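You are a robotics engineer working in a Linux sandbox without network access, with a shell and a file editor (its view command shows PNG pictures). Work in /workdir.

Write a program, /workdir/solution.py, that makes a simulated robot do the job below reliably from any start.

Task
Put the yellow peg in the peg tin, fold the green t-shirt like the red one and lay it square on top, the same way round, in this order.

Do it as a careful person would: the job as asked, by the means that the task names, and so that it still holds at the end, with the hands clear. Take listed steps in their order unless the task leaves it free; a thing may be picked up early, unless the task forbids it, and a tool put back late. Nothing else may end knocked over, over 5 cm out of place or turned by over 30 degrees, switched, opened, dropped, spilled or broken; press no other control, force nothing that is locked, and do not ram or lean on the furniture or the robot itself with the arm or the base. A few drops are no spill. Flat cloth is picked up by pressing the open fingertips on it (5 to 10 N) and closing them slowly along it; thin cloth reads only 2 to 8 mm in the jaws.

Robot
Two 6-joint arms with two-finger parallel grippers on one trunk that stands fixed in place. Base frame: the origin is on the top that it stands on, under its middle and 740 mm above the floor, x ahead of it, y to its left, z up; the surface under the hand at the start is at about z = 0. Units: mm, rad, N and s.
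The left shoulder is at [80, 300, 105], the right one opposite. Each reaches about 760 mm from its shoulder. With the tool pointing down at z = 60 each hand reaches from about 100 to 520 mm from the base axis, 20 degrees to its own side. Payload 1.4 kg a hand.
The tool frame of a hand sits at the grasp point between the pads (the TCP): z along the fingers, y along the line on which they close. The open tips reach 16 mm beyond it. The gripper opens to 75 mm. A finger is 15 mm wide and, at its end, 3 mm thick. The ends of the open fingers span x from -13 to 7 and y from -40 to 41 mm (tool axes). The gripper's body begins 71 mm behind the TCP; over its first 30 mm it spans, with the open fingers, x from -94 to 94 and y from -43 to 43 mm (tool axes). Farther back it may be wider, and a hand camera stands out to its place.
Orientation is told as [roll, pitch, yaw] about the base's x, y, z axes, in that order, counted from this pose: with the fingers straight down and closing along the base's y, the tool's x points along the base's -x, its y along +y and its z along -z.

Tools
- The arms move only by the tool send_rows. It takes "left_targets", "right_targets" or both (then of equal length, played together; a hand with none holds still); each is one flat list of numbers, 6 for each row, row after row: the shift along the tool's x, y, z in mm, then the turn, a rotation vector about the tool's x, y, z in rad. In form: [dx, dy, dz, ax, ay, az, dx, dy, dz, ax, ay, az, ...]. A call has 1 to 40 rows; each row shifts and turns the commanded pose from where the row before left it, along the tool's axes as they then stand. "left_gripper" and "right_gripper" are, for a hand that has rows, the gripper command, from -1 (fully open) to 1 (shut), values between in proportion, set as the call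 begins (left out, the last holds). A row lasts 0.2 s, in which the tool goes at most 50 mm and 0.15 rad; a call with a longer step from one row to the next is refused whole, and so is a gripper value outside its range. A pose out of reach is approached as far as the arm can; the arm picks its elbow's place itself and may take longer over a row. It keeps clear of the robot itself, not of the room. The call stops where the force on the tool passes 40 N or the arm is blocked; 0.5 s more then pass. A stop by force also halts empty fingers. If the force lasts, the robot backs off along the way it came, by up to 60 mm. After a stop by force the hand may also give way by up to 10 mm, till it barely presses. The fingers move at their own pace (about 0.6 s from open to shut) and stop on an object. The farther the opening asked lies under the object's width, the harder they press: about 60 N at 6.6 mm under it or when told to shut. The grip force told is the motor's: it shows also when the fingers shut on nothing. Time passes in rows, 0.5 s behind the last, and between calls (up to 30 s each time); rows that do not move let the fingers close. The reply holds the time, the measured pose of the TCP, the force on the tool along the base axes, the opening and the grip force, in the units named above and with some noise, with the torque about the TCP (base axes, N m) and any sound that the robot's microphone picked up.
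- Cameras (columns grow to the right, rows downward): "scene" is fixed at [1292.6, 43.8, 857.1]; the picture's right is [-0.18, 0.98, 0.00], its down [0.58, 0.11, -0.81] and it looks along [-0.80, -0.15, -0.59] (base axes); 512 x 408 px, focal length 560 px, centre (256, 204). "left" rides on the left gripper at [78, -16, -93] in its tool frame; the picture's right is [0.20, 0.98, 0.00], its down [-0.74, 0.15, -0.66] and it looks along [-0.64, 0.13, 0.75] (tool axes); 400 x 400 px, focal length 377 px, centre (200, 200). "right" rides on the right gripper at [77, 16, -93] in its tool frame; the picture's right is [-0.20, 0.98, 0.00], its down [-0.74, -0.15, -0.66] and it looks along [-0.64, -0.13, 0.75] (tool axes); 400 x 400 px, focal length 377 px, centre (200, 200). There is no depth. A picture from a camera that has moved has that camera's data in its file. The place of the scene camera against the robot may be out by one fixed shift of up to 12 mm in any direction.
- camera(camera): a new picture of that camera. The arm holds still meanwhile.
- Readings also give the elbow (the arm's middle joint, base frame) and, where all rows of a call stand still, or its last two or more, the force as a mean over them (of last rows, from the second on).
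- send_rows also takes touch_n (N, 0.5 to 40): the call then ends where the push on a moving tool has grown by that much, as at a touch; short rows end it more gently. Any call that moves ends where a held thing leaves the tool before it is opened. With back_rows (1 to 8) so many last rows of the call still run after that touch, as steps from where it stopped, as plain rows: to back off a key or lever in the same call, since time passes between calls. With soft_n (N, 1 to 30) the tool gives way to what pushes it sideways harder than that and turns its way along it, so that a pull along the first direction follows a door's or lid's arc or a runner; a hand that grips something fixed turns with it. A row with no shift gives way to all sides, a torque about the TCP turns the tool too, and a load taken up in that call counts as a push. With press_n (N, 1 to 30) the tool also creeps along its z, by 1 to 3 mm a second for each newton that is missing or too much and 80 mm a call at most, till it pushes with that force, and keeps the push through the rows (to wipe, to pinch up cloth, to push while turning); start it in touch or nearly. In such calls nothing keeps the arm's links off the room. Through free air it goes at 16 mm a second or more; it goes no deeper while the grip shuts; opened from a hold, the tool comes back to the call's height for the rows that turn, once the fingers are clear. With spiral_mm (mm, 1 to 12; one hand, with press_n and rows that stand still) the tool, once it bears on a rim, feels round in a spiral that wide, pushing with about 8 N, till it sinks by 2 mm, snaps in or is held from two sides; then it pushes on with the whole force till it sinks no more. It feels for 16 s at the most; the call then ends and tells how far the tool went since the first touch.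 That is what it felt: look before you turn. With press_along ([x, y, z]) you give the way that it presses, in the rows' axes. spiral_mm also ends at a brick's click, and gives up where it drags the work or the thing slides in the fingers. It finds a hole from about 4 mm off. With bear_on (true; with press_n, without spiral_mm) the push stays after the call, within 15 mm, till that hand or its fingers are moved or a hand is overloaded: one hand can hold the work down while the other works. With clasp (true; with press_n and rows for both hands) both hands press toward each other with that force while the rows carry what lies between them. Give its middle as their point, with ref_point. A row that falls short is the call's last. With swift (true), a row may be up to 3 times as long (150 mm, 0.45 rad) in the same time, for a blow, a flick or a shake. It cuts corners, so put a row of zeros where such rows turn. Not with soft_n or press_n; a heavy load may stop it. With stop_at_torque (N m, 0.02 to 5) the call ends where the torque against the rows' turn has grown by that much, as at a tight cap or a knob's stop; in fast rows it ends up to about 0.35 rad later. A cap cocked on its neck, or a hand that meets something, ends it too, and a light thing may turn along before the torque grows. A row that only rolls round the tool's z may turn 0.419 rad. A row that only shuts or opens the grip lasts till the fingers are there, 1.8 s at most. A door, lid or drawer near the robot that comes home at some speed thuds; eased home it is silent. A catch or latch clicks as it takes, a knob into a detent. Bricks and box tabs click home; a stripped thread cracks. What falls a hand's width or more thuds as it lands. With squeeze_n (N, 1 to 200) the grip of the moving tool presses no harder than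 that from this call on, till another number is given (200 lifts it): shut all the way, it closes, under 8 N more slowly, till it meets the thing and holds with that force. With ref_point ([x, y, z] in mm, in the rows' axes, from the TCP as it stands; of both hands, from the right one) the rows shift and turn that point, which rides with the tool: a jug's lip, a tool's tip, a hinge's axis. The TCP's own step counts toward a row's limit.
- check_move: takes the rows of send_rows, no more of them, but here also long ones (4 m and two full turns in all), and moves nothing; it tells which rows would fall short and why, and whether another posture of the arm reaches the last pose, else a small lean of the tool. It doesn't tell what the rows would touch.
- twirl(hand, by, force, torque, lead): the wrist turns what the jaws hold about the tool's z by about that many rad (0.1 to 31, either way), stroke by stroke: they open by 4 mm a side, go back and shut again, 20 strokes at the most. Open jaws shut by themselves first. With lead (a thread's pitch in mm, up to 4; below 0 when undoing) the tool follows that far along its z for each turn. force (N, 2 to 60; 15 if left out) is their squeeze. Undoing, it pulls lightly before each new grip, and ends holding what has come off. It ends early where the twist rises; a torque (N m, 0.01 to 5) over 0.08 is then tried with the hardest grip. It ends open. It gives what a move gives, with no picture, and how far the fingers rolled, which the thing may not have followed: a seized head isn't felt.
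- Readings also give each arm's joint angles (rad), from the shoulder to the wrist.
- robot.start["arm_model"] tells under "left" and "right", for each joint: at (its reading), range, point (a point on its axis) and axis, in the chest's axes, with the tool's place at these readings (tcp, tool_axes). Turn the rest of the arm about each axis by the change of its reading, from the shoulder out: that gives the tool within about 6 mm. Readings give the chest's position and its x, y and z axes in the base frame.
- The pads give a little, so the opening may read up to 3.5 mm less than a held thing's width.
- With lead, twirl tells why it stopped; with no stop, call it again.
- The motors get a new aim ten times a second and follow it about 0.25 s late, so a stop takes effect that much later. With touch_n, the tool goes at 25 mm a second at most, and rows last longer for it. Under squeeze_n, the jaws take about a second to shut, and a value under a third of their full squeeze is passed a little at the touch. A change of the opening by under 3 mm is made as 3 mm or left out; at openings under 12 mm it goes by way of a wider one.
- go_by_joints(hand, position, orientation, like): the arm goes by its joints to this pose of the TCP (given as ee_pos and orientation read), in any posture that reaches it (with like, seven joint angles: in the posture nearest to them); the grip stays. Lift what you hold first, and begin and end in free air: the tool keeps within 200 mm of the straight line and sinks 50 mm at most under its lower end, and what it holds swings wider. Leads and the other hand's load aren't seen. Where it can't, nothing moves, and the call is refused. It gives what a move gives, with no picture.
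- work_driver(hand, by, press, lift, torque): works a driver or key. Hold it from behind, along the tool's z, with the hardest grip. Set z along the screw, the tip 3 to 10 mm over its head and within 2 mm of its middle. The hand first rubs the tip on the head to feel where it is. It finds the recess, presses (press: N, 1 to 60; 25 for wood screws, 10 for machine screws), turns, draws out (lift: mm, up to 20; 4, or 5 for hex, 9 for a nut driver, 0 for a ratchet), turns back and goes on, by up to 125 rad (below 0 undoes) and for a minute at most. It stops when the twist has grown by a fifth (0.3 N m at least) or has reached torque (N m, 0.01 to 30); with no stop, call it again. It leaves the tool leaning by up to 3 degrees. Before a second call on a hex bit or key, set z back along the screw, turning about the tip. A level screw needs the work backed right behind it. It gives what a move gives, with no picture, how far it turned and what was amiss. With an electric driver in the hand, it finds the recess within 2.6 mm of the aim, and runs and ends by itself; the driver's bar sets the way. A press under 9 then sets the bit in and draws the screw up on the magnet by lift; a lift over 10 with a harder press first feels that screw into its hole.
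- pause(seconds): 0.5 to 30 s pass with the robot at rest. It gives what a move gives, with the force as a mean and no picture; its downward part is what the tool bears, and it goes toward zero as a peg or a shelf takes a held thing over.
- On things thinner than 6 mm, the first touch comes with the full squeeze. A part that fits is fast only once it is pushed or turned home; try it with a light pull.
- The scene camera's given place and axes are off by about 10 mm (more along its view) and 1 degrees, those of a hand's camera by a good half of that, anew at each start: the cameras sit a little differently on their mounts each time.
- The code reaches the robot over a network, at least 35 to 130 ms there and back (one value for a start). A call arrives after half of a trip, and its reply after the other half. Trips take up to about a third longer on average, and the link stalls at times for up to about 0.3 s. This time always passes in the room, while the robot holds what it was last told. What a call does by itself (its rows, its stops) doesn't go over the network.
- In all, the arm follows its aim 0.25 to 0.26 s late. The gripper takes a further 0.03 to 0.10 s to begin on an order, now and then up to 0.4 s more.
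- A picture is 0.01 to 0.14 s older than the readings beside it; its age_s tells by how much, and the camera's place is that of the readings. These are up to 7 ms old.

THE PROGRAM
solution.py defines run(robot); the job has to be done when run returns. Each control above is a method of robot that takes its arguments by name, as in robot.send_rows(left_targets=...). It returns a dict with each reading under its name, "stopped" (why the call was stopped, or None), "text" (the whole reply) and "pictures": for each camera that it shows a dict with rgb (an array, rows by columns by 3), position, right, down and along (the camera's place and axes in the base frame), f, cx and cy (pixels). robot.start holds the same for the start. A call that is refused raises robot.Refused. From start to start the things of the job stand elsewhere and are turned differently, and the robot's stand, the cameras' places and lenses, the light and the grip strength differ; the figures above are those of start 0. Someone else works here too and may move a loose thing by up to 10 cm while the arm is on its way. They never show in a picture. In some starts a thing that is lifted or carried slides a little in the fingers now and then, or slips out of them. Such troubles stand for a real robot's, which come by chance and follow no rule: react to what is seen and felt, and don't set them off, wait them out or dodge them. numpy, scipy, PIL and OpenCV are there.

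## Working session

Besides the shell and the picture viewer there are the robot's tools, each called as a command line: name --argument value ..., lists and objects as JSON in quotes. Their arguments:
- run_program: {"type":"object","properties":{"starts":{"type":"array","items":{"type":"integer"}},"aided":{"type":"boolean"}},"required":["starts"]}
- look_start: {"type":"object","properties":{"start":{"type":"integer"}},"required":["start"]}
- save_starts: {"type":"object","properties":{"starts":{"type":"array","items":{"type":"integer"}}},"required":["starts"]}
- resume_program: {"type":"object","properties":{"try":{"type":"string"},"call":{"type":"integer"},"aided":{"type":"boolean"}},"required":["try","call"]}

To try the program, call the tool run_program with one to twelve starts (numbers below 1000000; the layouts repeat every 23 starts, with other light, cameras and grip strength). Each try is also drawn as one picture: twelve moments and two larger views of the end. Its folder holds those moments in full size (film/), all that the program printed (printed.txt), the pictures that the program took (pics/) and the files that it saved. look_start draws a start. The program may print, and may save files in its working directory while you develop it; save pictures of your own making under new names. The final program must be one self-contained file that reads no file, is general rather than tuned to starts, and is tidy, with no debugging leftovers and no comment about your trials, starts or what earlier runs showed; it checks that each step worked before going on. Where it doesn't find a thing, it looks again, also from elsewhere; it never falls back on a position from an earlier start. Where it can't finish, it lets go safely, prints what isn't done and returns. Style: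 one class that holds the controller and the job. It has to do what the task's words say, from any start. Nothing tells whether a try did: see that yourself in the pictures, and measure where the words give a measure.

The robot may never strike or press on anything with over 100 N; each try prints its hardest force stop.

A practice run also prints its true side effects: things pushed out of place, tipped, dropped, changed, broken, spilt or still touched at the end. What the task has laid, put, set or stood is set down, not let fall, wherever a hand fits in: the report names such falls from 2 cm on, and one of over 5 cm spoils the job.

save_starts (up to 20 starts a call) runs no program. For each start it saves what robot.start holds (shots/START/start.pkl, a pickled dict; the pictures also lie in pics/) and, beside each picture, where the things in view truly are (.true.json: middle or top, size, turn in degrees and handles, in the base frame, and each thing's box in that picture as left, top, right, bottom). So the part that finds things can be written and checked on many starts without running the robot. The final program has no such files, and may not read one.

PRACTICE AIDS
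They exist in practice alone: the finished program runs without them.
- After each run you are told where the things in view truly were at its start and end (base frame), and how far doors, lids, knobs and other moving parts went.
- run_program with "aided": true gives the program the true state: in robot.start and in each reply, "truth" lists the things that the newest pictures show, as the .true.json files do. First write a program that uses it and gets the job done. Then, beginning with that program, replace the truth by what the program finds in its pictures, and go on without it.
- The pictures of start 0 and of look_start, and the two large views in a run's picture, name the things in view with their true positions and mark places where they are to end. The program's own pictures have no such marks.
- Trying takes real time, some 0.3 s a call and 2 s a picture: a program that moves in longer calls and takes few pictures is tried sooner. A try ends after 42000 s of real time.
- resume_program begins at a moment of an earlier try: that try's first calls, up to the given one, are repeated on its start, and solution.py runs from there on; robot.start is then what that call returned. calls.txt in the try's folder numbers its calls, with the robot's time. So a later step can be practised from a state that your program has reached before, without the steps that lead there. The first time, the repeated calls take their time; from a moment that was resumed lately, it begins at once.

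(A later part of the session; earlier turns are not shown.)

View /workdir/view/t.png

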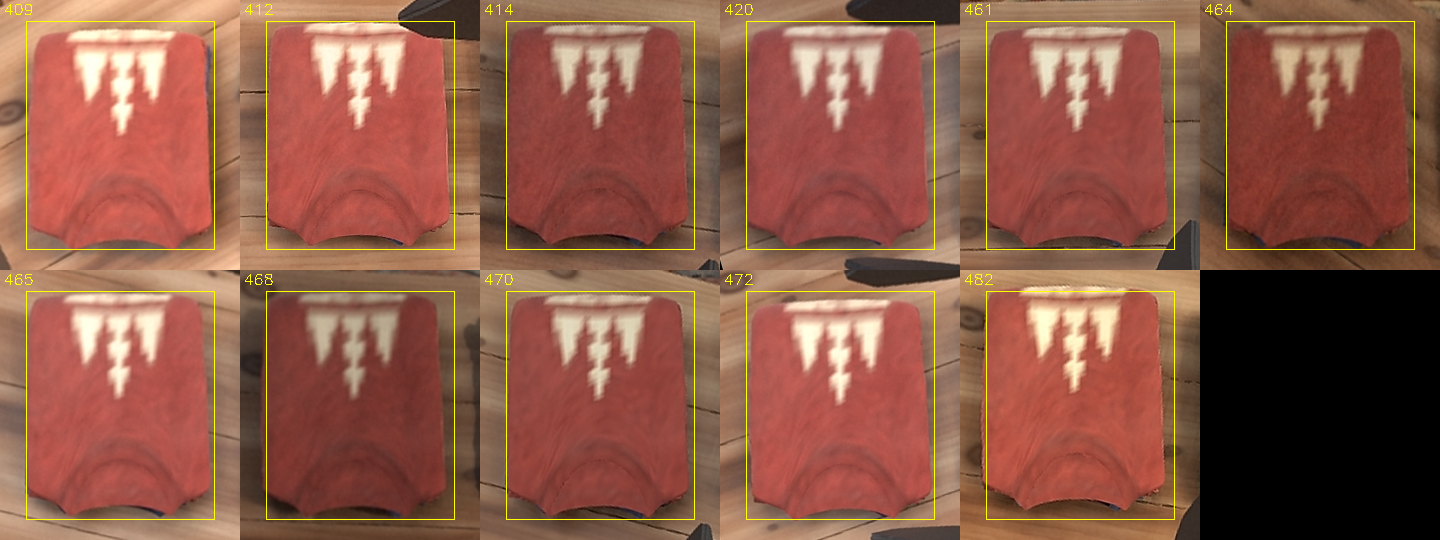

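```bash
cd /workdir && wc -l dev/job.py && sed -n 1,330p dev/job.py
```

```text
922 dev/job.py
"""Put the yellow peg in its tin, fold the green t-shirt and lay it on the red one.

Lengths are in mm and headings in degrees. A place is (x, y, heading); (u, v)
are the coordinates along that heading and to its left. A shirt's heading runs
from its collar to its other end.

The arms and their cameras are first calibrated on the outline of the flat
shirt. Its sides are then folded in, its collar end is folded over to the hem,
and the packet is turned on the table and drawn up onto the pile.
"""
from types import SimpleNamespace

import cv2
import numpy as np
from scipy.ndimage import map_coordinates
from scipy.optimize import least_squares, minimize
from scipy.spatial.transform import Rotation

HANDS = ("left", "right")
SIDE = {"left": 1, "right": -1}
JOINTS = [0, 1, 3, 4, 5, 6]
DOWN = np.diag([-1.0, 1.0, -1.0])
TIP = np.array([-3.0, 0.0, 16.0])
OPEN = 75

# Spread of an arm's errors: joint offsets, camera turn, camera shift, hand shift.
ERROR_SPREAD = np.r_[np.radians([0.5, 0.5, 0.6, 2.3, 1.3, 1.5] + [0.4] * 3), [3.5] * 3, [3.0] * 3]

# What the fingers hide in the right hand's picture, open and holding the peg.
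FINGERS = (
    [(0, 232), (55, 170), (60, 155), (112, 152), (124, 190), (134, 280), (130, 352),
     (215, 360), (228, 400), (0, 400)],
    [(278, 118), (338, 114), (400, 168), (400, 400), (345, 400), (343, 325), (312, 315),
     (298, 220), (278, 155)],
)
HOLDING = ([(150, 0), (215, 0), (240, 140), (400, 330), (400, 400), (20, 400), (75, 270), (160, 170)],)

# The part of the table that is searched, as a grid.
CELL = 2.0
TABLE_X = np.arange(0, 740, CELL)
TABLE_Y = np.arange(-520, 780, CELL)

# Half the outline of the flat shirt, from the middle of its neck, and the things' sizes.
HALF_SHIRT = np.array([
    (0, 0), (-2.2, 20.9), (-4.5, 31.1), (-8.6, 42.9), (-16.5, 53.5), (-6.7, 63.9), (-2.2, 72.6),
    (33.8, 162.6), (84.4, 249.3), (96.8, 260), (186.7, 203.5), (169.5, 166), (434.5, 166),
])
SHIRT = np.vstack([HALF_SHIRT, HALF_SHIRT[:0:-1] * (1, -1)])
SHIRT_LENGTH = 434.5
SHIRT_MIDDLE = np.array([SHIRT_LENGTH / 2, 0])
SLEEVE_GRIP = (137, 222)
FOLD_LINE = 89
FOLDED = np.array([222.0, 184.0])
PEG = np.array([90.0, 16.0])
TIN = np.array([135.0, 110.0])
TIN_RIM, TIN_FLOOR = 35, 4


def wrap(angle, period=360):
    return (angle + period / 2) % period - period / 2


def turning(heading):
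    c, s = np.cos(np.radians(heading)), np.sin(np.radians(heading))
    return np.array([[c, s], [-s, c]])


def spot(place, uv):
    """Table coordinates of points given in a place's own."""
    return place[:2] + np.asarray(uv, float) @ turning(place[2])


def local(place, xy):
    """A place's own coordinates of points on the table."""
    return (np.asarray(xy, float) - place[:2]) @ turning(place[2]).T


def bearing(vector):
    return np.degrees(np.arctan2(vector[1], vector[0]))


def rectangle(size):
    return np.array([(1, 1), (-1, 1), (-1, -1), (1, -1)]) * size / 2


def about(axis, angle):
    x, y, z = axis
    cross = np.array([[0, -z, y], [z, 0, -x], [-y, x, 0]])
    return np.eye(3) + np.sin(angle) * cross + (1 - np.cos(angle)) * cross @ cross


def attitude(yaw, lean=0, tilt=0):
    """Tool axes: fingers leaning toward the yaw, and tilted about it toward its right."""
    return Rotation.from_euler("ZXY", [yaw, -tilt, -lean], degrees=True).as_matrix() @ DOWN


def arch(start, end, peak, count):
    """Points on the half ellipse from start (left out) to end."""
    start, end = np.array(start, float), np.array(end, float)
    angles = np.linspace(0, np.pi, count + 1)[1:]
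    points = start + np.outer((1 - np.cos(angles)) / 2, end - start)
    points[:, 2] += (peak - points[:, 2]) * np.sin(angles)
    return list(points)


def filled(polygon, half, cell):
    """A square mask, reaching `half` from the origin, that is 1 inside the polygon."""
    middle = int(half / cell)
    mask = np.zeros((2 * middle + 1,) * 2, np.uint8)
    corners = np.round((polygon[:, ::-1] / cell + middle) * 16).astype(np.int32)
    return cv2.fillPoly(mask, [corners], 1, shift=4)


def disc(radius):
    return cv2.getStructuringElement(cv2.MORPH_ELLIPSE, (2 * int(radius / CELL) + 1,) * 2)


def colours(rgb):
    """Masks of the things' colours, by ratios that bear changes of the light."""
    r, g, b = np.moveaxis(np.log(cv2.GaussianBlur(rgb, (0, 0), 0.8) + 4), -1, 0)
    greenness, blueness = 2 * g - r - b, b - r
    green = (r - g < -0.15) & (greenness > 0.3)
    return {
        "green": green,
        "red": (r - g > 0.55) & (greenness < -0.35),
        "yellow": (blueness < -0.6) & (greenness > 0.35),
        "grey": (blueness > -0.3) & (abs(greenness) < 0.15),
        "rim": (blueness - cv2.GaussianBlur(blueness, (0, 0), 4) > 0.05) & ~green,
    }


def green_edges(rgb):
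    """Pixels (column, row) where green cloth borders on something reddish, such as wood."""
    blurred = cv2.GaussianBlur(rgb, (0, 0), 0.7)
    excess = blurred[..., 1] - blurred[..., 0]
    share = excess / (blurred[..., 1] + blurred[..., 0] + 10)
    points = []
    for axis, a, b in ((0, excess[:-1], excess[1:]), (1, excess[:, :-1], excess[:, 1:])):
        crossing = (a > 0) != (b > 0)
        found = np.argwhere(crossing).astype(float)
        found[:, axis] += a[crossing] / (a - b)[crossing]
        points.append(found)
    points = np.vstack(points).T
    slopes = np.gradient(cv2.GaussianBlur(excess, (0, 0), 1.2))
    inward = np.array([map_coordinates(slope, points, order=1) for slope in slopes])
    inward /= np.linalg.norm(inward, axis=0) + 1e-9
    inside, near, far = (map_coordinates(share, points + k * inward, order=1) for k in (3, -3, -5))
    return points.T[(inside > 0.06) & (near < -0.05) & (far < -0.05), ::-1]


class Job:
    """The controller of both arms and the job that it does with them."""

    def __init__(self, robot):
        self.robot = robot
        self.readings = robot.start
        self.arms = {hand: self.model_arm(hand) for hand in HANDS}
        for hand in HANDS:
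            self.take_readings_as_command(hand)
        inside = filled(SHIRT - SHIRT_MIDDLE, 350, 0.5)
        self.shirt_field = 0.5 * (cv2.distanceTransform(1 - inside, cv2.DIST_L2, 0)
                                  - cv2.distanceTransform(inside, cv2.DIST_L2, 0))
        self.cloth = self.size = self.tin = self.pile = None

    # ------------------------------------------------------------ the arms' model

    def model_arm(self, hand):
        start = self.robot.start
        given, chest = start["arm_model"][hand], np.array(start["chest position"])
        points = np.array(given["point"])[JOINTS] + chest
        axes = np.array(given["axis"])[JOINTS]
        axes /= np.linalg.norm(axes, axis=1)[:, None]
        tcp = np.array(given["tcp"]) + chest
        tool = Rotation.from_matrix(np.array(given["tool_axes"]).T).as_matrix()
        wrist = points[4] + axes[4] * ((points[5] - points[4]) @ axes[4])
        picture = start["pictures"][hand]
        arm = SimpleNamespace(
            at=np.array(given["at"])[JOINTS], limits=np.array(given["range"])[JOINTS],
            points=points, axes=axes, tcp=tcp, tool=tool, base=points[0, :2],
            wrist_to_tcp=tool.T @ (tcp - wrist),
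            links=np.linalg.norm(np.diff([*points[1:4], wrist], axis=0), axis=1),
            sign=np.sign([axes[0, 2], 1, 1, 1, -axes[4] @ tool[:, 0], -axes[5] @ tool[:, 2]]),
            lens=tool.T @ (picture["position"] - tcp),
            lens_axes=tool.T @ np.array([picture[k] for k in ("right", "down", "along")]).T,
            error=np.zeros(len(ERROR_SPREAD)), shift=np.zeros(3))
        arm.zero = arm.at - arm.sign * self.link_angles(arm, tcp, tool)[0]
        arm.home = arm.zero + arm.sign * self.link_angles(arm, (400, arm.base[1], 100), DOWN)[0]
        return arm

    @staticmethod
    def forward(arm, joints):
        """The TCP and the tool's axes that the joint angles give."""
        turn, shift = np.eye(3), np.zeros(3)
        for point, axis, angle in zip(arm.points, arm.axes, joints - arm.at):
            step = about(axis, angle)
            shift = shift + turn @ (point - step @ point)
            turn = turn @ step
        return turn @ arm.tcp + shift, turn @ arm.tool

    @staticmethod
    def link_angles(arm, tcp, tool):
        """The angles between the links for a pose, and how much more the arm could stretch."""
        upper, fore, last = arm.links
        wrist = tcp - tool @ arm.wrist_to_tcp
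        out = wrist[:2] - arm.base
        swing = np.arctan2(out[1], out[0])
        m = about((0, 0, 1), -swing) @ tool @ DOWN
        pitch = np.arctan2(m[0, 2], m[2, 2])
        x = np.hypot(*out) - np.hypot(*(arm.points[1, :2] - arm.base)) + last * np.sin(pitch)
        z = wrist[2] - arm.points[1, 2] + last * np.cos(pitch)
        bend = np.arccos(np.clip((x * x + z * z - upper ** 2 - fore ** 2) / (2 * upper * fore), -1, 1))
        rise = np.arctan2(x, z) - np.arctan2(fore * np.sin(bend), upper + fore * np.cos(bend))
        angles = [swing, rise, bend, pitch - rise - bend,
                  -np.arcsin(np.clip(m[1, 2], -1, 1)), np.arctan2(m[1, 0], m[1, 1])]
        return np.array(angles), upper + fore - np.hypot(x, z)

    def set_error(self, hand, error):
        arm = self.arms[hand]
        arm.error = error
        arm.shift = (self.forward(arm, arm.home)[0] + error[12:]
                     - self.forward(arm, arm.home + error[:6])[0])

    def true_pose(self, hand, joints):
        arm = self.arms[hand]
        tcp, tool = self.forward(arm, joints + arm.error[:6])
        return tcp + arm.shift, tool

    def solve(self, hand, tip, tool):
        """Joint angles that truly put the fingertips there, and their margin to the limits."""
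        arm = self.arms[hand]
        angles, spare = self.link_angles(arm, tip - tool @ TIP - arm.shift, tool)
        joints = arm.zero + arm.sign * angles - arm.error[:6]
        return joints, min(*(joints - arm.limits[:, 0]), *(arm.limits[:, 1] - joints),
                           spare / 100 - 0.02)

    def reach(self, hand, xy, z, tool, inward=0.3):
        """Joint angles for a pose, leaning outward where it is far and inward near the base."""
        out = xy - self.arms[hand].base
        radius = np.hypot(*out)
        axis = np.array([out[1], -out[0], 0]) / radius
        for lean in np.arange(min(0, inward * (radius - 230)), 70):
            joints, margin = self.solve(hand, np.r_[xy, z], about(axis, np.radians(lean)) @ tool)
            if margin > 0.07:
                return joints
        raise RuntimeError(f"the {hand} hand can't reach {np.round(np.r_[xy, z])}")

    def facing(self, hand, xy, heading):
        """That heading or its opposite, whichever points away from the arm's base."""
        outward = bearing(xy - self.arms[hand].base)
        return outward + wrap(heading - outward, 180)

    def joints(self, hand):
        return np.array(self.readings[f"{hand}_joint angles"])[JOINTS]

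    def tip(self, hand, joints=None):
        tcp, tool = self.true_pose(hand, self.joints(hand) if joints is None else joints)
        return tcp + tool @ TIP

    def gap(self, hand):
        return self.readings[f"{hand}_finger_gap"]

    # ------------------------------------------------------------ moving

    def take_readings_as_command(self, hand):
        arm = self.arms[hand]
        arm.aim = self.joints(hand)
        arm.command = self.forward(arm, arm.aim)

    def rows_to(self, hand, goal, count):
        """`count` rows from the command to the goal's joint angles, and the pose they end in."""
        arm = self.arms[hand]
        tcp, tool = arm.command
        rows = []
        for joints in np.linspace(arm.aim, goal, count + 1)[1:]:
            next_tcp, next_tool = self.forward(arm, joints)
            rows.append(np.r_[tool.T @ (next_tcp - tcp),
                              Rotation.from_matrix(tool.T @ next_tool).as_rotvec()])
            tcp, tool = next_tcp, next_tool
        return np.array(rows), (tcp, tool)

    def move(self, paths, gap=None, step=46, turn=0.14, **options):
        """Lead hands together through their lists of joint angles; False if stopped short."""
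        rows = {hand: [] for hand in paths}
        for goals in zip(*paths.values()):
            count, excess = 1, np.inf
            while excess > 1:
                legs = {hand: self.rows_to(hand, goal, count) for hand, goal in zip(paths, goals)}
                excess = max((np.linalg.norm(leg.reshape(-1, 2, 3), axis=2) / (step, turn)).max()
                             for leg, _ in legs.values())
                count = int(count * excess) + 1
            for (hand, (leg, pose)), goal in zip(legs.items(), goals):
                rows[hand] += leg.tolist()
                self.arms[hand].aim, self.arms[hand].command = goal, pose
        for first in range(0, max(map(len, rows.values())), 40):
            call = dict(options)
            for hand in paths:
                call[f"{hand}_targets"] = sum(rows[hand][first:first + 40], [])
                if gap is not None:
                    call[f"{hand}_gripper"] = 1 - 2 * gap / OPEN
            self.readings = self.robot.send_rows(**call)
            if self.readings["stopped"] or "out of reach" in self.readings["text"]:
                for hand in paths:
                    self.take_readings_as_command(hand)
                return False
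        return True

    def travel(self, hand, goal, gap=OPEN):
        """Go through free air, on a way that is no lower than its ends."""
        for _ in range(2):
            start = self.arms[hand].aim
            floor = min(self.tip(hand, start)[2], self.tip(hand, goal)[2], 130) - 5
            shares = np.linspace(0, 1, 9)[1:, None]
            for raised in np.arange(0, 0.6, 0.1):
                way = start + shares * (goal - start)
                way[:, 1] -= raised * np.sin(np.pi * shares[:, 0])
                if min(self.tip(hand, joints)[2] for joints in way) > floor:
                    break
            if self.move({hand: list(way) if raised else [goal]}, gap):
                return
        raise RuntimeError(f"the {hand} arm is blocked on its way")

    def rise(self, hand, z, gap=None):
        """Take the load off the hand where it stands and lift it straight up."""
        here, tip = self.joints(hand), self.tip(hand)
        tool = self.true_pose(hand, here)[1]
        heights = np.linspace(tip[2], max(z, tip[2]), 4)[1:]
        self.move({hand: [here] + [self.reach(hand, tip[:2], h, tool, 0) for h in heights]}, gap)

    def let_go(self, hand):
        """Lower what the hand still holds till it touches, open the fingers and lift them clear."""
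```

```bash
cd /workdir && sed -n 330,660p dev/job.py
```

```text
        """Lower what the hand still holds till it touches, open the fingers and lift them clear."""
        tip, tool = self.tip(hand), self.true_pose(hand, self.joints(hand))[1]
        if 1.2 < self.gap(hand) < 17 and tip[2] > 25:
            self.move({hand: [self.reach(hand, tip[:2], 12, tool, 0)]}, step=10, touch_n=12)
        self.move({hand: [self.joints(hand)] * 3}, np.clip(self.gap(hand), 30, OPEN), squeeze_n=200)
        self.rise(hand, 130)

    def overview(self, hand, target, roll, slant):
        """Joint angles from which the hand's camera sees the target from as high as it can."""
        arm = self.arms[hand]
        sight = arm.lens_axes @ (0, -0.15, 1) / np.hypot(0.15, 1)

        def cost(joints):
            tcp, tool = self.true_pose(hand, joints)
            lens = tcp + tool @ arm.lens
            ray = np.r_[target, 0] - lens
            ray /= np.linalg.norm(ray)
            return (-lens[2] + 30000 * np.sum((ray - tool @ sight) ** 2)
                    + 2 * max(0, np.degrees(np.arccos(-ray[2])) - slant) ** 2)

        swing = np.radians(bearing(target - arm.base))
        guess = [-swing - 0.45 * roll, -0.2, 1.3, 1.45, 1.57 - 0.6 * roll, 2.0 * roll]
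        return minimize(cost, guess, bounds=arm.limits + (0.08, -0.08), options={"maxiter": 60}).x

    def park(self, hand):
        self.travel(hand, self.overview(hand, np.array([410.0, SIDE[hand] * 420]), -1, 25))

    # ------------------------------------------------------------ seeing

    def look(self, hand):
        """Take a picture with the hand's camera."""
        picture = self.robot.camera(camera=hand)["pictures"][hand]
        joints = self.joints(hand)
        tcp, tool = self.forward(self.arms[hand], joints)
        rgb = picture["rgb"].astype(np.float32)
        shot = SimpleNamespace(
            hand=hand, joints=joints, focal=picture["f"], colours=colours(rgb),
            centre=np.array([picture["cx"], picture["cy"]]) - 0.5,
            lens=tool.T @ (picture["position"] - tcp),
            axes=tool.T @ np.array([picture[k] for k in ("right", "down", "along")]).T)
        hidden = [np.array(part, np.int32) for part in (FINGERS if self.gap(hand) > 60 else HOLDING)]
        shot.clear = cv2.fillPoly(np.ones(rgb.shape[:2], np.float32), hidden, 0)[:, ::-SIDE[hand]]
        edges = green_edges(rgb)
        edges = edges[shot.clear[edges[:, 1].astype(int), edges[:, 0].astype(int)] > 0]
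        edges = edges[self.rays(shot, edges)[1][:, 2] < -0.35]
        shot.edges = edges[self.on_plane(shot, edges, 0)[:, 0] < TABLE_X[-1]]
        return shot

    def look_from_above(self, hand, target, roll, slant):
        self.travel(hand, self.overview(hand, np.array(target, float), roll, slant))
        return self.look(hand)

    def look_from_near(self, hand, xy, z, yaw):
        self.travel(hand, self.reach(hand, xy, z, attitude(yaw)))
        return self.look(hand)

    def survey(self, hand, target, slant, find, name, shots=()):
        """Look from one side after another till `find` is sure; its result and the pictures.

        `find` gives a place and a score, which is 1 or more where it is sure.
        """
        shots = list(shots)
        side = SIDE[hand]
        views = [(np.add(target, offset), roll)
                 for offset in ((0, 0), (80, 0), (0, side * 110), (-80, 0), (0, -side * 110))
                 for roll in (side, -side)]
        while True:
            place, score = find(shots[-2:]) if shots else (None, 0)
            if score >= 1:
                return place, shots[-2:]
            if not views:
                raise RuntimeError(f"can't make out {name}")
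            aim, roll = views.pop(0)
            if score > 0.7 and len(shots) % 4 in (1, 2):
                aim = place[:2]
            shots.append(self.look_from_above(hand, aim, roll, slant))

    def camera_pose(self, shot):
        error = self.arms[shot.hand].error
        tcp, tool = self.true_pose(shot.hand, shot.joints)
        return (tcp + tool @ (shot.lens + error[9:12]),
                tool @ Rotation.from_rotvec(error[6:9]).as_matrix() @ shot.axes)

    def rays(self, shot, pixels):
        lens, axes = self.camera_pose(shot)
        return lens, np.c_[(pixels - shot.centre) / shot.focal, np.ones(len(pixels))] @ axes.T

    def on_plane(self, shot, pixels, z):
        lens, rays = self.rays(shot, pixels)
        return lens[:2] + rays[:, :2] * (z - lens[2]) / rays[:, 2:]

    def evidence(self, shots, colour, z):
        """A map of the table: 1 where the colour shows at that height, -1 where not, 0 unseen."""
        x, y = np.meshgrid(TABLE_X, TABLE_Y, indexing="ij")
        total = np.zeros(x.shape, np.float32)
        for shot in shots:
            lens, axes = self.camera_pose(shot)
            seen = (np.dstack([x, y, np.full(x.shape, z)]) - lens) @ axes
            pixels = shot.centre + shot.focal * seen[..., :2] / np.maximum(seen[..., 2:], 1)
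            votes = np.where(shot.colours[colour], shot.clear, -shot.clear)
            total += cv2.remap(votes, pixels.astype(np.float32), None, cv2.INTER_LINEAR)
        return np.clip(total, -1, 1)

    @staticmethod
    def match(evidence, outline, headings, rim=12, hollow=False):
        """The place where a solid or hollow shape fits a map best, and how well: 1 at the most."""
        if hollow:
            evidence = cv2.dilate(np.maximum(evidence, 0), disc(2))
        else:
            evidence = cv2.morphologyEx(evidence, cv2.MORPH_CLOSE, disc(22)) / 2
        half = np.linalg.norm(outline, axis=1).max() + rim + CELL
        best = (None, -np.inf)
        for heading in headings:
            inside = filled(outline @ turning(heading), half, CELL).astype(np.float32)
            around = cv2.dilate(inside, disc(rim)) - cv2.dilate(inside, disc(4 * hollow))
            if hollow:
                inside -= cv2.erode(inside, disc(2))
            kernel = inside / inside.sum() - around / around.sum()
            score = cv2.filter2D(evidence, -1, kernel, borderType=cv2.BORDER_CONSTANT)
            i, j = np.unravel_index(score.argmax(), score.shape)
            if score[i, j] > best[1]:
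                best = (np.array([TABLE_X[i], TABLE_Y[j], heading]), float(score[i, j]))
        return best

    @staticmethod
    def sample(evidence, place, size):
        """A map's values over a rectangle at a place, as rows along its heading."""
        u, v = np.meshgrid(*(np.linspace(-0.5, 0.5, 21) * side for side in size), indexing="ij")
        cells = (spot(place, np.dstack([u, v])) - (TABLE_X[0], TABLE_Y[0])) / CELL
        return map_coordinates(evidence, np.moveaxis(cells, -1, 0), order=1)

    def off_shirt(self, place, points):
        """How far points lie outside the outline of the flat shirt."""
        cells = 2 * (local(place, points) - SHIRT_MIDDLE).T + len(self.shirt_field) // 2
        return map_coordinates(self.shirt_field, cells, order=1, mode="nearest")

    def fit_shirt(self, place, points):
        """The place near the given one where the flat shirt's outline runs through the points."""
        for scale in (8, 2):
            place = least_squares(self.off_shirt, place, args=(points,), loss="cauchy", f_scale=scale).x
        return place

    def find_shirt(self, shots, outline=SHIRT):
        """The rough place of the shirt's neck."""
        place, score = self.match(self.evidence(shots, "green", 3), outline - SHIRT_MIDDLE,
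                                  range(-30, 31, 3), rim=50)
        return np.r_[spot(place, -SHIRT_MIDDLE), place[2]], score / 0.55

    def find_folded(self, shots, z):
        """The place and the size of the folded shirt; sure once all four sides are seen."""
        place, score = self.match(self.evidence(shots, "green", z), rectangle(self.size),
                                  self.cloth[2] + np.arange(-36, 37, 4), rim=30)
        points = np.vstack([self.on_plane(shot, shot.edges, z) for shot in shots])

        def misfit(box):
            outside = np.max(abs(local(box, points)) - box[3:] / 2, axis=1)
            return np.r_[outside, 0.2 * (box[3:] - self.size)]

        box = np.r_[place, self.size]
        for scale in (10, 3):
            box = least_squares(misfit, box, loss="cauchy", f_scale=scale).x
        uv = local(box, points[abs(misfit(box)[:-2]) < 5])
        sides = (np.c_[uv, -uv] - np.tile(box[3:] / 2, 2)).argmax(axis=1)
        whole = np.bincount(sides, minlength=4).min() >= 20
        return box, min(score / 0.6, 1 if whole else 0.9)

    def find_pile(self, shots):
        """The red shirt's place; its print lies at the end away from the collar."""
        evidence = self.evidence(shots, "red", 32)
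        outline = rectangle(FOLDED - (0, 6))
        rough = self.match(evidence, outline, range(-90, 90, 6))[0]
        place, score = self.match(evidence, outline, rough[2] + np.arange(-5, 6))
        printed = np.mean(self.sample(evidence, place, FOLDED - 30) < -0.5, axis=1)
        return place + (0, 0, 180 * (printed[:10].sum() > printed[11:].sum())), score / 0.7

    def find_peg(self, shots):
        place, score = self.match(self.evidence(shots, "yellow", 10), rectangle(PEG), range(0, 180, 4))
        return place, score / 0.65

    def find_tin(self, shots):
        evidence = np.max([self.evidence([shot], "rim", TIN_RIM) for shot in shots], axis=0)
        place, score = self.match(evidence, rectangle(TIN - 2), range(0, 180, 3), rim=14, hollow=True)
        return place, score / 0.68

    def measure_cloth(self, z=12):
        """Look where the folded shirt lies now, and how large it is."""
        box, _ = self.survey("left", self.cloth[:2], 40, lambda shots: self.find_folded(shots, z),
                             "the folded shirt")
        self.cloth, self.size = box[:3], box[3:]

    def measure_pile(self):
        target = (400, 490) if self.pile is None else self.pile[:2]
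        self.pile, _ = self.survey("left", target, 25, self.find_pile, "the red shirt")

    # ------------------------------------------------------------ calibration

    def fit_arms(self, shots):
        """Fit the arms' errors and the shirt's place to the outline; the misfit that is left."""
        shots = [shot for shot in shots if len(shot.edges) > 20]
        edges = [shot.edges[::max(1, len(shot.edges) // 150)] for shot in shots]
        spread = np.r_[50, 50, 10, ERROR_SPREAD, ERROR_SPREAD]
        centre = np.r_[self.cloth, np.zeros(2 * len(ERROR_SPREAD))]

        def distances(x):
            self.cloth, *errors = np.split(centre + x * spread, [3, 3 + len(ERROR_SPREAD)])
            for hand, error in zip(HANDS, errors):
                self.set_error(hand, error)
            return [self.off_shirt(self.cloth, self.on_plane(shot, pixels, 3))
                    for shot, pixels in zip(shots, edges)]

        def misfit(x, scale, weight):
            d = np.concatenate(distances(x))
            return np.r_[weight * np.sign(d) * np.sqrt(np.log1p((d / scale) ** 2)), x]

        x = np.zeros(len(spread))
        for stage in ((20, 0.5), (6, 0.5), (2, 0.25)):
            x = least_squares(misfit, x, args=stage, max_nfev=12).x
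        return np.percentile(abs(np.concatenate(distances(x))), 70)

    def calibrate(self):
        for _ in range(2):
            for hand in HANDS:
                self.park(hand)
            self.cloth, _ = self.survey("right", (400, 90), 48, self.find_shirt, "the green shirt")
            shots = []
            for hand in reversed(HANDS):
                side = SIDE[hand]
                for roll in (side, -side):
                    shots.append(self.look_from_above(hand, spot(self.cloth, (260, 0)), roll, 48))
                self.fit_arms(shots)
                for grip, yaw in (((200, 130), -90), (SLEEVE_GRIP, 0)):
                    xy = spot(self.cloth, np.multiply(grip, (1, side)))
                    shots.append(self.look_from_near(hand, xy, 122, self.cloth[2] + side * yaw))
                self.park(hand)
            if self.fit_arms(shots) < 4:
                return
        raise RuntimeError("the pictures don't agree on the outline of the green shirt")

    # ------------------------------------------------------------ the peg

    def put_peg_in_tin(self):
        hand = "right"
        self.tin = peg = np.array([420, -240, 0])
        for tries_left in range(4, -1, -1):
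            self.tin, shots = self.survey(hand, self.tin[:2], 25, self.find_tin, "the peg tin")
            peg, _ = self.survey(hand, peg[:2], 25, self.find_peg, "the yellow peg", shots)
            if np.all(abs(local(self.tin, spot(peg, [(-40, 0), (40, 0)]))) < TIN / 2):
                self.park(hand)
                return
            hold = self.pick_peg(peg) if tries_left else None
            if hold is not None:
                grey = self.evidence(shots, "grey", TIN_FLOOR + 8)
                slots = [np.r_[spot(self.tin, (0, v)), self.tin[2]] for v in (-21, 21)]
                free = max(slots, key=lambda slot: self.sample(grey, slot, (90, 36)).mean())
                self.set_peg_down(free, *hold)
            self.rise(hand, 110)
        raise RuntimeError("the yellow peg is not in the tin")

    def pick_peg(self, peg):
        """Take the peg by its middle; the hand's yaw, lean and height at the grip, or None."""
        hand = "right"
        for z, back in ((105, 45), (45, 15)):
            yaw = self.facing(hand, peg[:2], peg[2])
            shot = self.look_from_near(hand, spot(np.r_[peg[:2], yaw], (-back, 0)), z, yaw)
            seen, score = self.find_peg([shot])
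            if score < 0.65 or np.hypot(*(seen - peg)[:2]) > 25:
                return None
            peg = seen if z > 100 else peg
        tool = self.true_pose(hand, self.reach(hand, peg[:2], 4, attitude(yaw)))[1]
        z = 3 + 8 * abs(tool[2, 1])
        self.move({hand: [self.reach(hand, peg[:2], h, tool) for h in (40, 26, 26)]}, 42, step=15)
        xy = 2 * peg[:2] - self.tip(hand)[:2]
        if not self.move({hand: [self.reach(hand, xy, z, tool)] * 2}, step=8):
            return None
        self.move({hand: [self.arms[hand].aim] * 6}, 0, squeeze_n=30)
        if not 9 < self.gap(hand) < 23:
            self.move({hand: [self.arms[hand].aim] * 2}, 42, squeeze_n=200)
            return None
        along = self.true_pose(hand, self.joints(hand))[1][:2, 2] @ turning(yaw)[0]
        return yaw, np.degrees(np.arcsin(along)), self.tip(hand)[2]

    def set_peg_down(self, slot, yaw, lean, height):
        """Carry the peg low and level to its place in the tin and let go on the floor of it."""
        hand = "right"
        high, here = height + TIN_RIM + 11, np.r_[self.tip(hand)[:2], yaw]

        def pose(place, z):
            return self.reach(hand, place[:2], z, attitude(place[2], lean))

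        slot = np.r_[slot[:2], self.facing(hand, slot[:2], slot[2])]
        before = np.r_[spot(slot, (-25, 0)), slot[2]]
        way = [pose(place, high) for place in np.linspace(here, before, 6)]
        self.rise(hand, high)
        if self.gap(hand) > 9 and self.move({hand: way}, step=30):
            seen, score = self.find_tin([self.look(hand)])
            if score > 0.35 and np.hypot(*(seen - self.tin)[:2]) < 15:
                slot[:2] += (seen - self.tin)[:2] / 2
                self.move({hand: [pose(slot, high)] * 2}, step=15)
                slot[:2] += slot[:2] - self.tip(hand)[:2]
                self.move({hand: [pose(slot, height + TIN_FLOOR - 2)] * 2}, step=10)
            elif self.move({hand: way[::-1]}, step=30):
                self.move({hand: [pose(here, height - 2)] * 2}, step=10)
        self.move({hand: [self.arms[hand].aim] * 3}, 28, squeeze_n=200)

    # ------------------------------------------------------------ the shirt

    def pinch(self, hands, pose, opening, depth):
        """Press open fingertips on the cloth and close them along it; where each hand touched it.

        `pose` gives a hand's joint angles for a height and a further way in from the cloth's edge.
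        """
        touched = {}
        for z, further in ((depth, 0), (depth - 2, 7), (depth - 5, 14), (depth - 8, 7)):
            def paths(*heights):
                return {hand: [pose(hand, z + h, further) for h in heights] for hand in hands}

            self.move(paths(24, 0), opening, step=13)
            touched.update({hand: self.tip(hand)[:2] for hand in hands})
            self.move(paths(-0.2, -0.4, -0.6, -0.8), 0)
            hands = [hand for hand in hands if self.gap(hand) < 1.2]
            if not hands:
                return touched
            self.move(paths(14, 24, 45), opening)
        raise RuntimeError("the fingers get no hold of the green shirt")

    def locate_sleeve(self, hand, first):
        """Fit the shirt's place to its unfolded part; how far out its other side lies."""
        side = SIDE[hand]
        outline = SHIRT.copy()
        if not first:
            outline[:, 1] = side * np.maximum(side * outline[:, 1], -FOLD_LINE)
```

```bash
cd /workdir && sed -n 660,1000p dev/job.py; cat dev/tail.py; cat dev/mk.sh; cat /tmp/p.py
```

```text
            outline[:, 1] = side * np.maximum(side * outline[:, 1], -FOLD_LINE)

        def fit(shots):
            points = np.vstack([self.on_plane(shot, shot.edges, 3) for shot in shots])
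            flat = points[side * local(self.cloth, points)[:, 1] > (-300 if first else -55)]
            self.cloth = self.fit_shirt(self.cloth, flat)
            return local(self.cloth, points) * (1, side)

        for _ in range(3):
            self.cloth, shots = self.survey(hand, spot(self.cloth, (240, 0)), 48,
                                            lambda shots: self.find_shirt(shots, outline), "the shirt")
            fit(shots)
            grip = spot(self.cloth, np.multiply(SLEEVE_GRIP, (1, side)))
            near = self.look_from_near(hand, grip, 122, self.cloth[2])
            misfit = abs(self.off_shirt(self.cloth, self.on_plane(near, near.edges, 3)))
            if len(misfit) > 20 and np.median(misfit) < 10:
                u, v = fit(shots + [near]).T
                far_side = v[(u > 60) & (u < 410) & (v < -55)]
                return -np.median(far_side) if len(far_side) else FOLD_LINE
        raise RuntimeError(f"the {hand} sleeve is not where it should be")

    def fold_side(self, hand, first):
        """Carry a sleeve over the shirt's back, so that the whole side folds in behind it."""
        side = SIDE[hand]
        grip_u, grip_v = SLEEVE_GRIP

        def pose(u, v, z):
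            return self.reach(hand, spot(self.cloth, (u, side * v)), z, attitude(self.cloth[2]))

        for _ in range(3):
            spare = FOLD_LINE - self.locate_sleeve(hand, first)
            if not first and abs(spare) > 30:
                raise RuntimeError("the first side of the green shirt hasn't stayed folded")
            line = FOLD_LINE + (0 if first else np.clip(spare, -8, 8))
            self.travel(hand, pose(grip_u, grip_v, 50), 40)
            touched = self.pinch([hand], lambda _, z, further: pose(grip_u, grip_v - further, z), 40, -8)
            u, v = local(self.cloth, touched[hand]) * (1, side)
            end_u, end_v = u - 17, 2 * line - v + 44
            way = [(u, v, 14)] + arch((u, v, 14), (end_u, end_v, 16), 58, 6)
            if self.move({hand: [pose(*point) for point in way]}, step=140, turn=0.42, swift=True):
                away = ((3, 17), (9, 17), (25, 18), (45, 22), (60, 35), (65, 70))
                self.move({hand: [pose(end_u, end_v - on, z) for on, z in away]}, 18)
                self.rise(hand, 110)
                self.park(hand)
                return
            self.let_go(hand)
        raise RuntimeError(f"the {hand} sleeve keeps slipping from the fingers")

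    def fold_sides(self):
        self.fold_side("right", True)
        self.fold_side("left", False)
        self.cloth = np.r_[spot(self.cloth, SHIRT_MIDDLE), self.cloth[2]]
        self.size = np.array([SHIRT_LENGTH, 2 * FOLD_LINE])
        self.measure_cloth()
        if np.any(abs(self.size - (SHIRT_LENGTH, 2 * FOLD_LINE)) > 35):
            raise RuntimeError("the sides of the green shirt haven't stayed folded")

    def slide(self, route, grip, yaw, depth):
        """Press the open left fingertips on the cloth and lead it over the table through places."""
        hand, start = "left", self.cloth

        def pose(place, z):
            return self.reach(hand, spot(place, grip), z, attitude(yaw + place[2] - start[2]))

        self.travel(hand, pose(start, 75))
        self.move({hand: [pose(start, depth + 32), pose(start, depth)]}, step=15)
        places = [place for a, b in zip([start] + route, route) for place in np.linspace(a, b, 7)[1:]]
        if self.move({hand: [pose(place, depth) for place in places]}, step=25):
            lag = np.r_[spot(route[-1], grip) - self.tip(hand)[:2], 0]
            self.move({hand: [pose(route[-1] + lag, depth)] * 2}, step=15)
        self.rise(hand, 80)
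        self.cloth = route[-1]
        self.measure_cloth()

    def tin_edge(self):
        """How far the tin reaches to the left."""
        return spot(self.tin, rectangle(TIN))[:, 1].max()

    def centre_strip(self):
        """Slide the shirt, its sides folded in, to where both hands reach both of its ends."""
        for _ in range(4):
            lowest = max(25, self.tin_edge() + 115)
            goal = np.array([155 + SHIRT_LENGTH / 2, np.clip(self.cloth[1], lowest, max(lowest, 55)), 0])
            if np.all(abs(goal - self.cloth) < (10, 15, 5)):
                return
            way = local(self.cloth, goal[:2])
            grip = way / max(abs(way) / (120, 40))
            yaw = self.facing("left", spot(self.cloth, grip), bearing(goal - self.cloth))
            self.slide([goal], grip, yaw, -6)
        raise RuntimeError("the green shirt can't be slid into the reach of both hands")

    def locate_neck(self, hand, neck):
        """The neck's place as the hand sees it from beside its shoulder, or None if it isn't there."""
        side = SIDE[hand]
        shot = self.look_from_near(hand, spot(neck, (30, side * 130)), 122, neck[2] - side * 100)
        points = self.on_plane(shot, shot.edges, 3)
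        u, v = local(neck, points).T
        points = points[(u < 30) & (abs(v) < FOLD_LINE - 14)]
        if len(points) < 50:
            return None
        place = self.fit_shirt(neck, points)
        return place if np.all(abs(place - neck) < (25, 25, 12)) else None

    def fold_across(self):
        """Carry both shoulders over to the hem, which turns the collar and the print up."""
        grip_u, grip_v = 12, 72

        def pose(hand, u, v, z):
            side = SIDE[hand]
            tool = attitude(neck[2] - side * np.interp(u, (0, 200), (100, 90)), 28,
                            -side * np.interp(u, (50, 200), (5, 0)))
            return self.reach(hand, spot(neck, (u, side * v)), z, tool, 0)

        def own(hand, xy):
            return local(neck, xy) * (1, SIDE[hand])

        def at_grip(hand, z, further=0):
            return pose(hand, *own(hand, spot(seen[hand], (grip_u + further, SIDE[hand] * grip_v))), z)

        def together(ways, gap=None):
            return self.move({hand: [pose(hand, *point) for point in ways[hand]] for hand in HANDS}, gap)

        for _ in range(3):
            self.centre_strip()
            neck = np.r_[spot(self.cloth, (self.size[0] / 2 - SHIRT_LENGTH, 0)), self.cloth[2]]
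            seen = {}
            for hand in HANDS:
                seen[hand] = self.locate_neck(hand, neck)
                self.travel(hand, pose(hand, 60, 150, 90), 46)
            if all(place is not None for place in seen.values()):
                self.move({hand: [at_grip(hand, 50)] for hand in HANDS})
                touched = self.pinch(HANDS, at_grip, 46, -3)
                hem = SHIRT_LENGTH + np.mean([local(neck, seen[hand][:2])[0] for hand in HANDS])
                ways = {}
                for hand in HANDS:
                    u, v = own(hand, touched[hand])
                    end = (hem - 3 - local(seen[hand], touched[hand])[0], v + 3, 22)
                    ways[hand] = [(u, v, 16)] + arch((u, v, 14), end, 90, 15)
                if together(ways):
                    break
            for hand in HANDS:
                self.let_go(hand)
            self.park("right")
            self.measure_cloth()
        else:
            raise RuntimeError("the shoulders can't be carried to the hem")
        away = np.array([(3, 0, 0), (9, 0, 0), (25, 0, 1), (40, 0, 11), (45, 0, 48), (0, 90, 68)])
        together({hand: ways[hand][-1] + away for hand in HANDS}, 20)
        self.park("right")
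        self.cloth = np.r_[spot(neck, (SHIRT_LENGTH - FOLDED[0] / 2 + 15, 0)), neck[2] + 180]
        self.size = FOLDED
        self.measure_cloth()
        if np.any(abs(self.size - FOLDED) > 40):
            raise RuntimeError("the green shirt hasn't folded to the size of the red one")

    def turn_packet(self):
        """Slide the packet to a free part of the table and turn it to the pile's heading."""
        self.measure_pile()
        pile_edge = spot(self.pile, rectangle(FOLDED))[:, 1].min()
        free = np.array([400, min(max(150, self.tin_edge() + 170), pile_edge - 165)])
        turn = 1.08 * wrap(self.pile[2] - self.cloth[2])
        yaw = bearing((free + self.cloth[:2]) / 2 - self.arms["left"].base) - turn / 2
        self.slide([np.r_[free, self.cloth[2] + share * turn] for share in (0.1, 1)], (0, 0), yaw, -2)

    def bring_beside_pile(self):
        """Slide the packet to the pile's right, in line with it."""
        for _ in range(4):
            self.measure_pile()
            across = np.r_[self.pile[:2], wrap(self.pile[2], 180)]
            turn = wrap(self.pile[2] - self.cloth[2])
            along, aside = local(across, self.cloth[:2])
            if abs(along) < 14 and abs(aside + 225) < 14 and abs(turn) < 3.5:
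                return
            goal = np.r_[spot(across, (0, -225)), self.cloth[2] + 1.08 * turn]
            yaw = bearing(goal[:2] - self.arms["left"].base) - turn
            if abs(wrap(yaw - bearing(self.cloth[:2] - self.arms["left"].base))) > 100:
                yaw = self.facing("left", self.cloth[:2], yaw)
            self.slide([goal], (0, 0), yaw, -2)
        raise RuntimeError("the folded shirt can't be lined up with the pile")

    def draw_onto_pile(self):
        """Pinch the packet's edge next to the pile, lift it over the pile and lay it down."""
        hand, opening = "left", 56
        across = np.r_[self.pile[:2], wrap(self.pile[2], 180)]
        packet = np.r_[self.cloth[:2], wrap(self.cloth[2], 180)]
        grip = spot(packet, (0, self.size[1] / 2 - 12))
        grip_u, grip_v = local(across, grip)
        end = self.size[1] / 2 - 36
        way = [(grip_v + 10, 35), (-115, 130), (-60, 148), (-15, 170), (10, 165), (35, 140),
               (end - 5, 100), (end, 58)]
        away = [(end + on, 58 + up) for on, up in ((3, 0), (10, 0), (25, 2), (35, 14), (35, 54))]

        def tilted(tip, heading, lean, most, least=-40):
            for tilt in range(most, least, -1):
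                joints, margin = self.solve(hand, tip, attitude(heading, lean, tilt))
                if margin > 0.06:
                    return joints
            return None

        def over_pile(v, z, lean, least=-40):
            u = np.interp(v, (grip_v, -60), (grip_u, 0))
            return tilted(np.r_[spot(across, (u, v)), z], across[2], lean, 15 if v < -100 else 10, least)

        def at_grip(_, z, further=0):
            return tilted(np.r_[grip - further * turning(packet[2])[1], z + 7], packet[2], lean, 15)

        lean = next((lean for least in (-5, -15, -25, -35) for lean in range(0, 35, 2)
                     if all(over_pile(*point, lean, least) is not None for point in way + away)), None)
        if lean is None or at_grip(hand, 75) is None:
            raise RuntimeError("the pile is out of reach")
        self.travel(hand, at_grip(hand, 75), opening)
        self.pinch([hand], at_grip, opening, -10)
        if not self.move({hand: [over_pile(*point, lean) for point in way]}, step=33):
            raise RuntimeError("the folded shirt slipped from the fingers")
        self.move({hand: [over_pile(*point, lean) for point in away]}, 30)
        self.rise(hand, 140)
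        self.cloth = self.pile

    def check_pile(self):
        self.measure_cloth(z=55)
        off = np.abs(local(self.pile, spot(self.cloth, rectangle(self.size))) - rectangle(FOLDED)).max()
        if off > 25:
            raise RuntimeError(f"the green shirt lies {off:.0f} mm off the red one")

    # ------------------------------------------------------------ the job

    def steps(self):
        return [
            ("looking over the table", self.calibrate),
            ("putting the peg in the tin", self.put_peg_in_tin),
            ("folding the sides in", self.fold_sides),
            ("folding the shirt across", self.fold_across),
            ("turning the shirt", self.turn_packet),
            ("lining the shirt up with the pile", self.bring_beside_pile),
            ("laying the shirt on the pile", self.draw_onto_pile),
            ("checking the pile", self.check_pile),
        ]

    def withdraw(self):
        """Let go of what is still held and lift the hands clear."""
        for hand in HANDS:
            try:
                if self.tip(hand)[2] < 120 or self.gap(hand) < 17:
                    self.let_go(hand)
                self.park(hand)
            except (RuntimeError, self.robot.Refused) as trouble:
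                print(f"The {hand} hand could not withdraw: {trouble}.")

    def run(self):
        steps = self.steps()
        try:
            while steps:
                steps[0][1]()
                steps.pop(0)
        except (RuntimeError, self.robot.Refused) as trouble:
            print(f"Stopped: {trouble}. Not done: {', '.join(name for name, _ in steps)}.")
        else:
            print("The peg is in the tin and the green shirt lies folded on the red one.")
        self.withdraw()


def run(robot):
    Job(robot).run()


# ---- practice only
import os, sys, time, pickle, re, copy
class Dev(Job):
    def __init__(s, robot):
        sys.stdout = open('out.txt', 'w', buffering=1); s.t0 = time.time(); s.n = 0; s.log = []; s.stage = ''; s.truth = {}; s.pics = 0
        s.start = int(re.search(r'start(\d+)', os.getcwd()).group(1))
        class Proxy:
            start = robot.start; Refused = robot.Refused
            def __getattr__(p, name):
                def call(**k):
                    r = getattr(robot, name)(**k); s.n += 1
                    for t in r.get('truth') or []: s.truth[t['name']] = t
                    e = dict(n=s.n, stage=s.stage, name=name, k={a: b for a, b in k.items() if 'targets' not in a}, r={a: b for a, b in r.items() if a != 'pictures'})
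                    if name == 'camera': s.pics += 1; e['pic'] = s.pics
                    s.log.append(e); return r
                return call
        if RESUME:
            s.shirt_field = Job(type('R', (), {'start': pickle.load(open('/workdir/shots/3/start.pkl', 'rb'))})).shirt_field
            s.__dict__.update(pickle.load(open(RESUME, 'rb'))); s.robot = Proxy(); s.t0 = time.time(); s.log = []; s.pics = 0; s.readings = {**s.readings, **robot.start}; s.skip = s.stage
        else: s.skip = None; super().__init__(Proxy())
    def say(s, *a): print(f"#{s.n} t={s.readings['time']} w={time.time()-s.t0:.0f}", *a)
    def move(s, paths, gap=None, **k):
        ok = super().move(paths, gap, **k); who = sys._getframe(1).f_code.co_name
        if who != 'travel' or not ok:
            for h in paths:
                s.say(who, h, s.tip(h).round(), 'err', (s.tip(h) - s.tip(h, paths[h][-1])).round(), 'F', np.round(s.readings[h + '_contact_force']), 'gap', s.gap(h))
        if not ok: s.say('!!', s.readings['stopped'], [l for l in s.readings['text'].split('\n') if 'reach' in l])
        snd = [l for l in s.readings['text'].split('\n') if 'sound' in l or 'heard' in l]
        if snd: s.say('!!', snd)
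        if who in SCENE and s.stage[:3] in 'fol,lay' and paths and min(s.tip(h)[2] for h in paths) < 75: s.robot.camera(camera='scene')
        return ok
    def look(s, hand):
        shot = super().look(hand); p, R = s.camera_pose(shot); s.log[-1].update(p=p, R=R, f=shot.focal, cloth=copy.copy(s.cloth), size=copy.copy(s.size), pile=s.pile); return shot
    def survey(s, hand, target, slant, find, name, shots=()):
        def f(shots):
            r = find(shots); s.say('find', name, 'pic', s.pics, np.round(r[0], 1), round(r[1], 2)); return r
        r = super().survey(hand, target, slant, f, name, shots); t = s.truth.get({'the peg tin': 'peg tin', 'the yellow peg': 'yellow peg', 'the red shirt': 'folded red t-shirt'}.get(name, 'green t-shirt'), {})
        t and print('      truth', {k: v for k, v in t.items() if k in ('centre', 'yaw', 'tilt', 'neck', 'top_z', 'own_corners', 'foot_top_z')}); return r
    def fit_arms(s, shots):
        r = super().fit_arms(shots); s.say('calib', round(r, 1), s.cloth.round(1)); return r
    def locate_sleeve(s, hand, first):
        r = super().locate_sleeve(hand, first); s.say('sleeve', s.cloth.round(1), 'other', round(r, 1)); return r
    def locate_neck(s, hand, neck):
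        r = super().locate_neck(hand, neck); s.say('neck', hand, neck.round(1), None if r is None else (r - neck).round(1)); return r
    def find_tin(s, shots):
        r = super().find_tin(shots)
        if s.gap('right') < 30 and len(shots) == 1: s.say('held tin', r[0], round(r[1], 2))
        return r
    def check_pile(s):
        try: super().check_pile()
        finally:
            pickle.dump(dict(cloth=s.cloth, size=s.size, pile=s.pile), open('end.pkl', 'wb')); s.stage = 'side'
            try:
                a = np.r_[s.pile[:2], wrap(s.pile[2], 180)]; s.travel('left', s.reach('left', spot(a, (0, -120)), 135, attitude(a[2] + 90, 20))); s.look('left')
            except RuntimeError: pass
    def steps(s):
        def wrapped(n, f):
            def g():
                if s.skip and s.skip != n: return
                s.skip = None; s.stage = n; s.say('=====', n)
                pickle.dump({k: v for k, v in s.__dict__.items() if k not in ('robot', 'log', 'shirt_field', 'readings')}|{'readings': {k: v for k, v in s.readings.items() if k != 'pictures'}}, open(f'state_{s.n}.pkl', 'wb'))
                try: f()
                finally: pickle.dump(s.log, open('log.pkl', 'wb'))
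            return n, g
        return [wrapped(*x) for x in super().steps()]
RESUME = None
SCENE = ('together', 'draw_onto_pile', 'fold_side')
def run(robot): Dev(robot).run()
#!/bin/bash
cd /workdir; cat dev/job.py dev/tail.py $1 > solution.py; python3 -c "compile(open('solution.py').read(),'s','exec')"
F='/workdir/dev/job.py'
s=open(F).read()
def rep(a,b,n=1):
    global s
    assert s.count(a)==n,(a,s.count(a)); s=s.replace(a,b)
def between(a,b,new):
    global s
    i=s.index(a); j=s.index(b,i); s=s[:i]+new+s[j:]
def done(): open(F,'w').write(s); compile(s,F,'exec')
```

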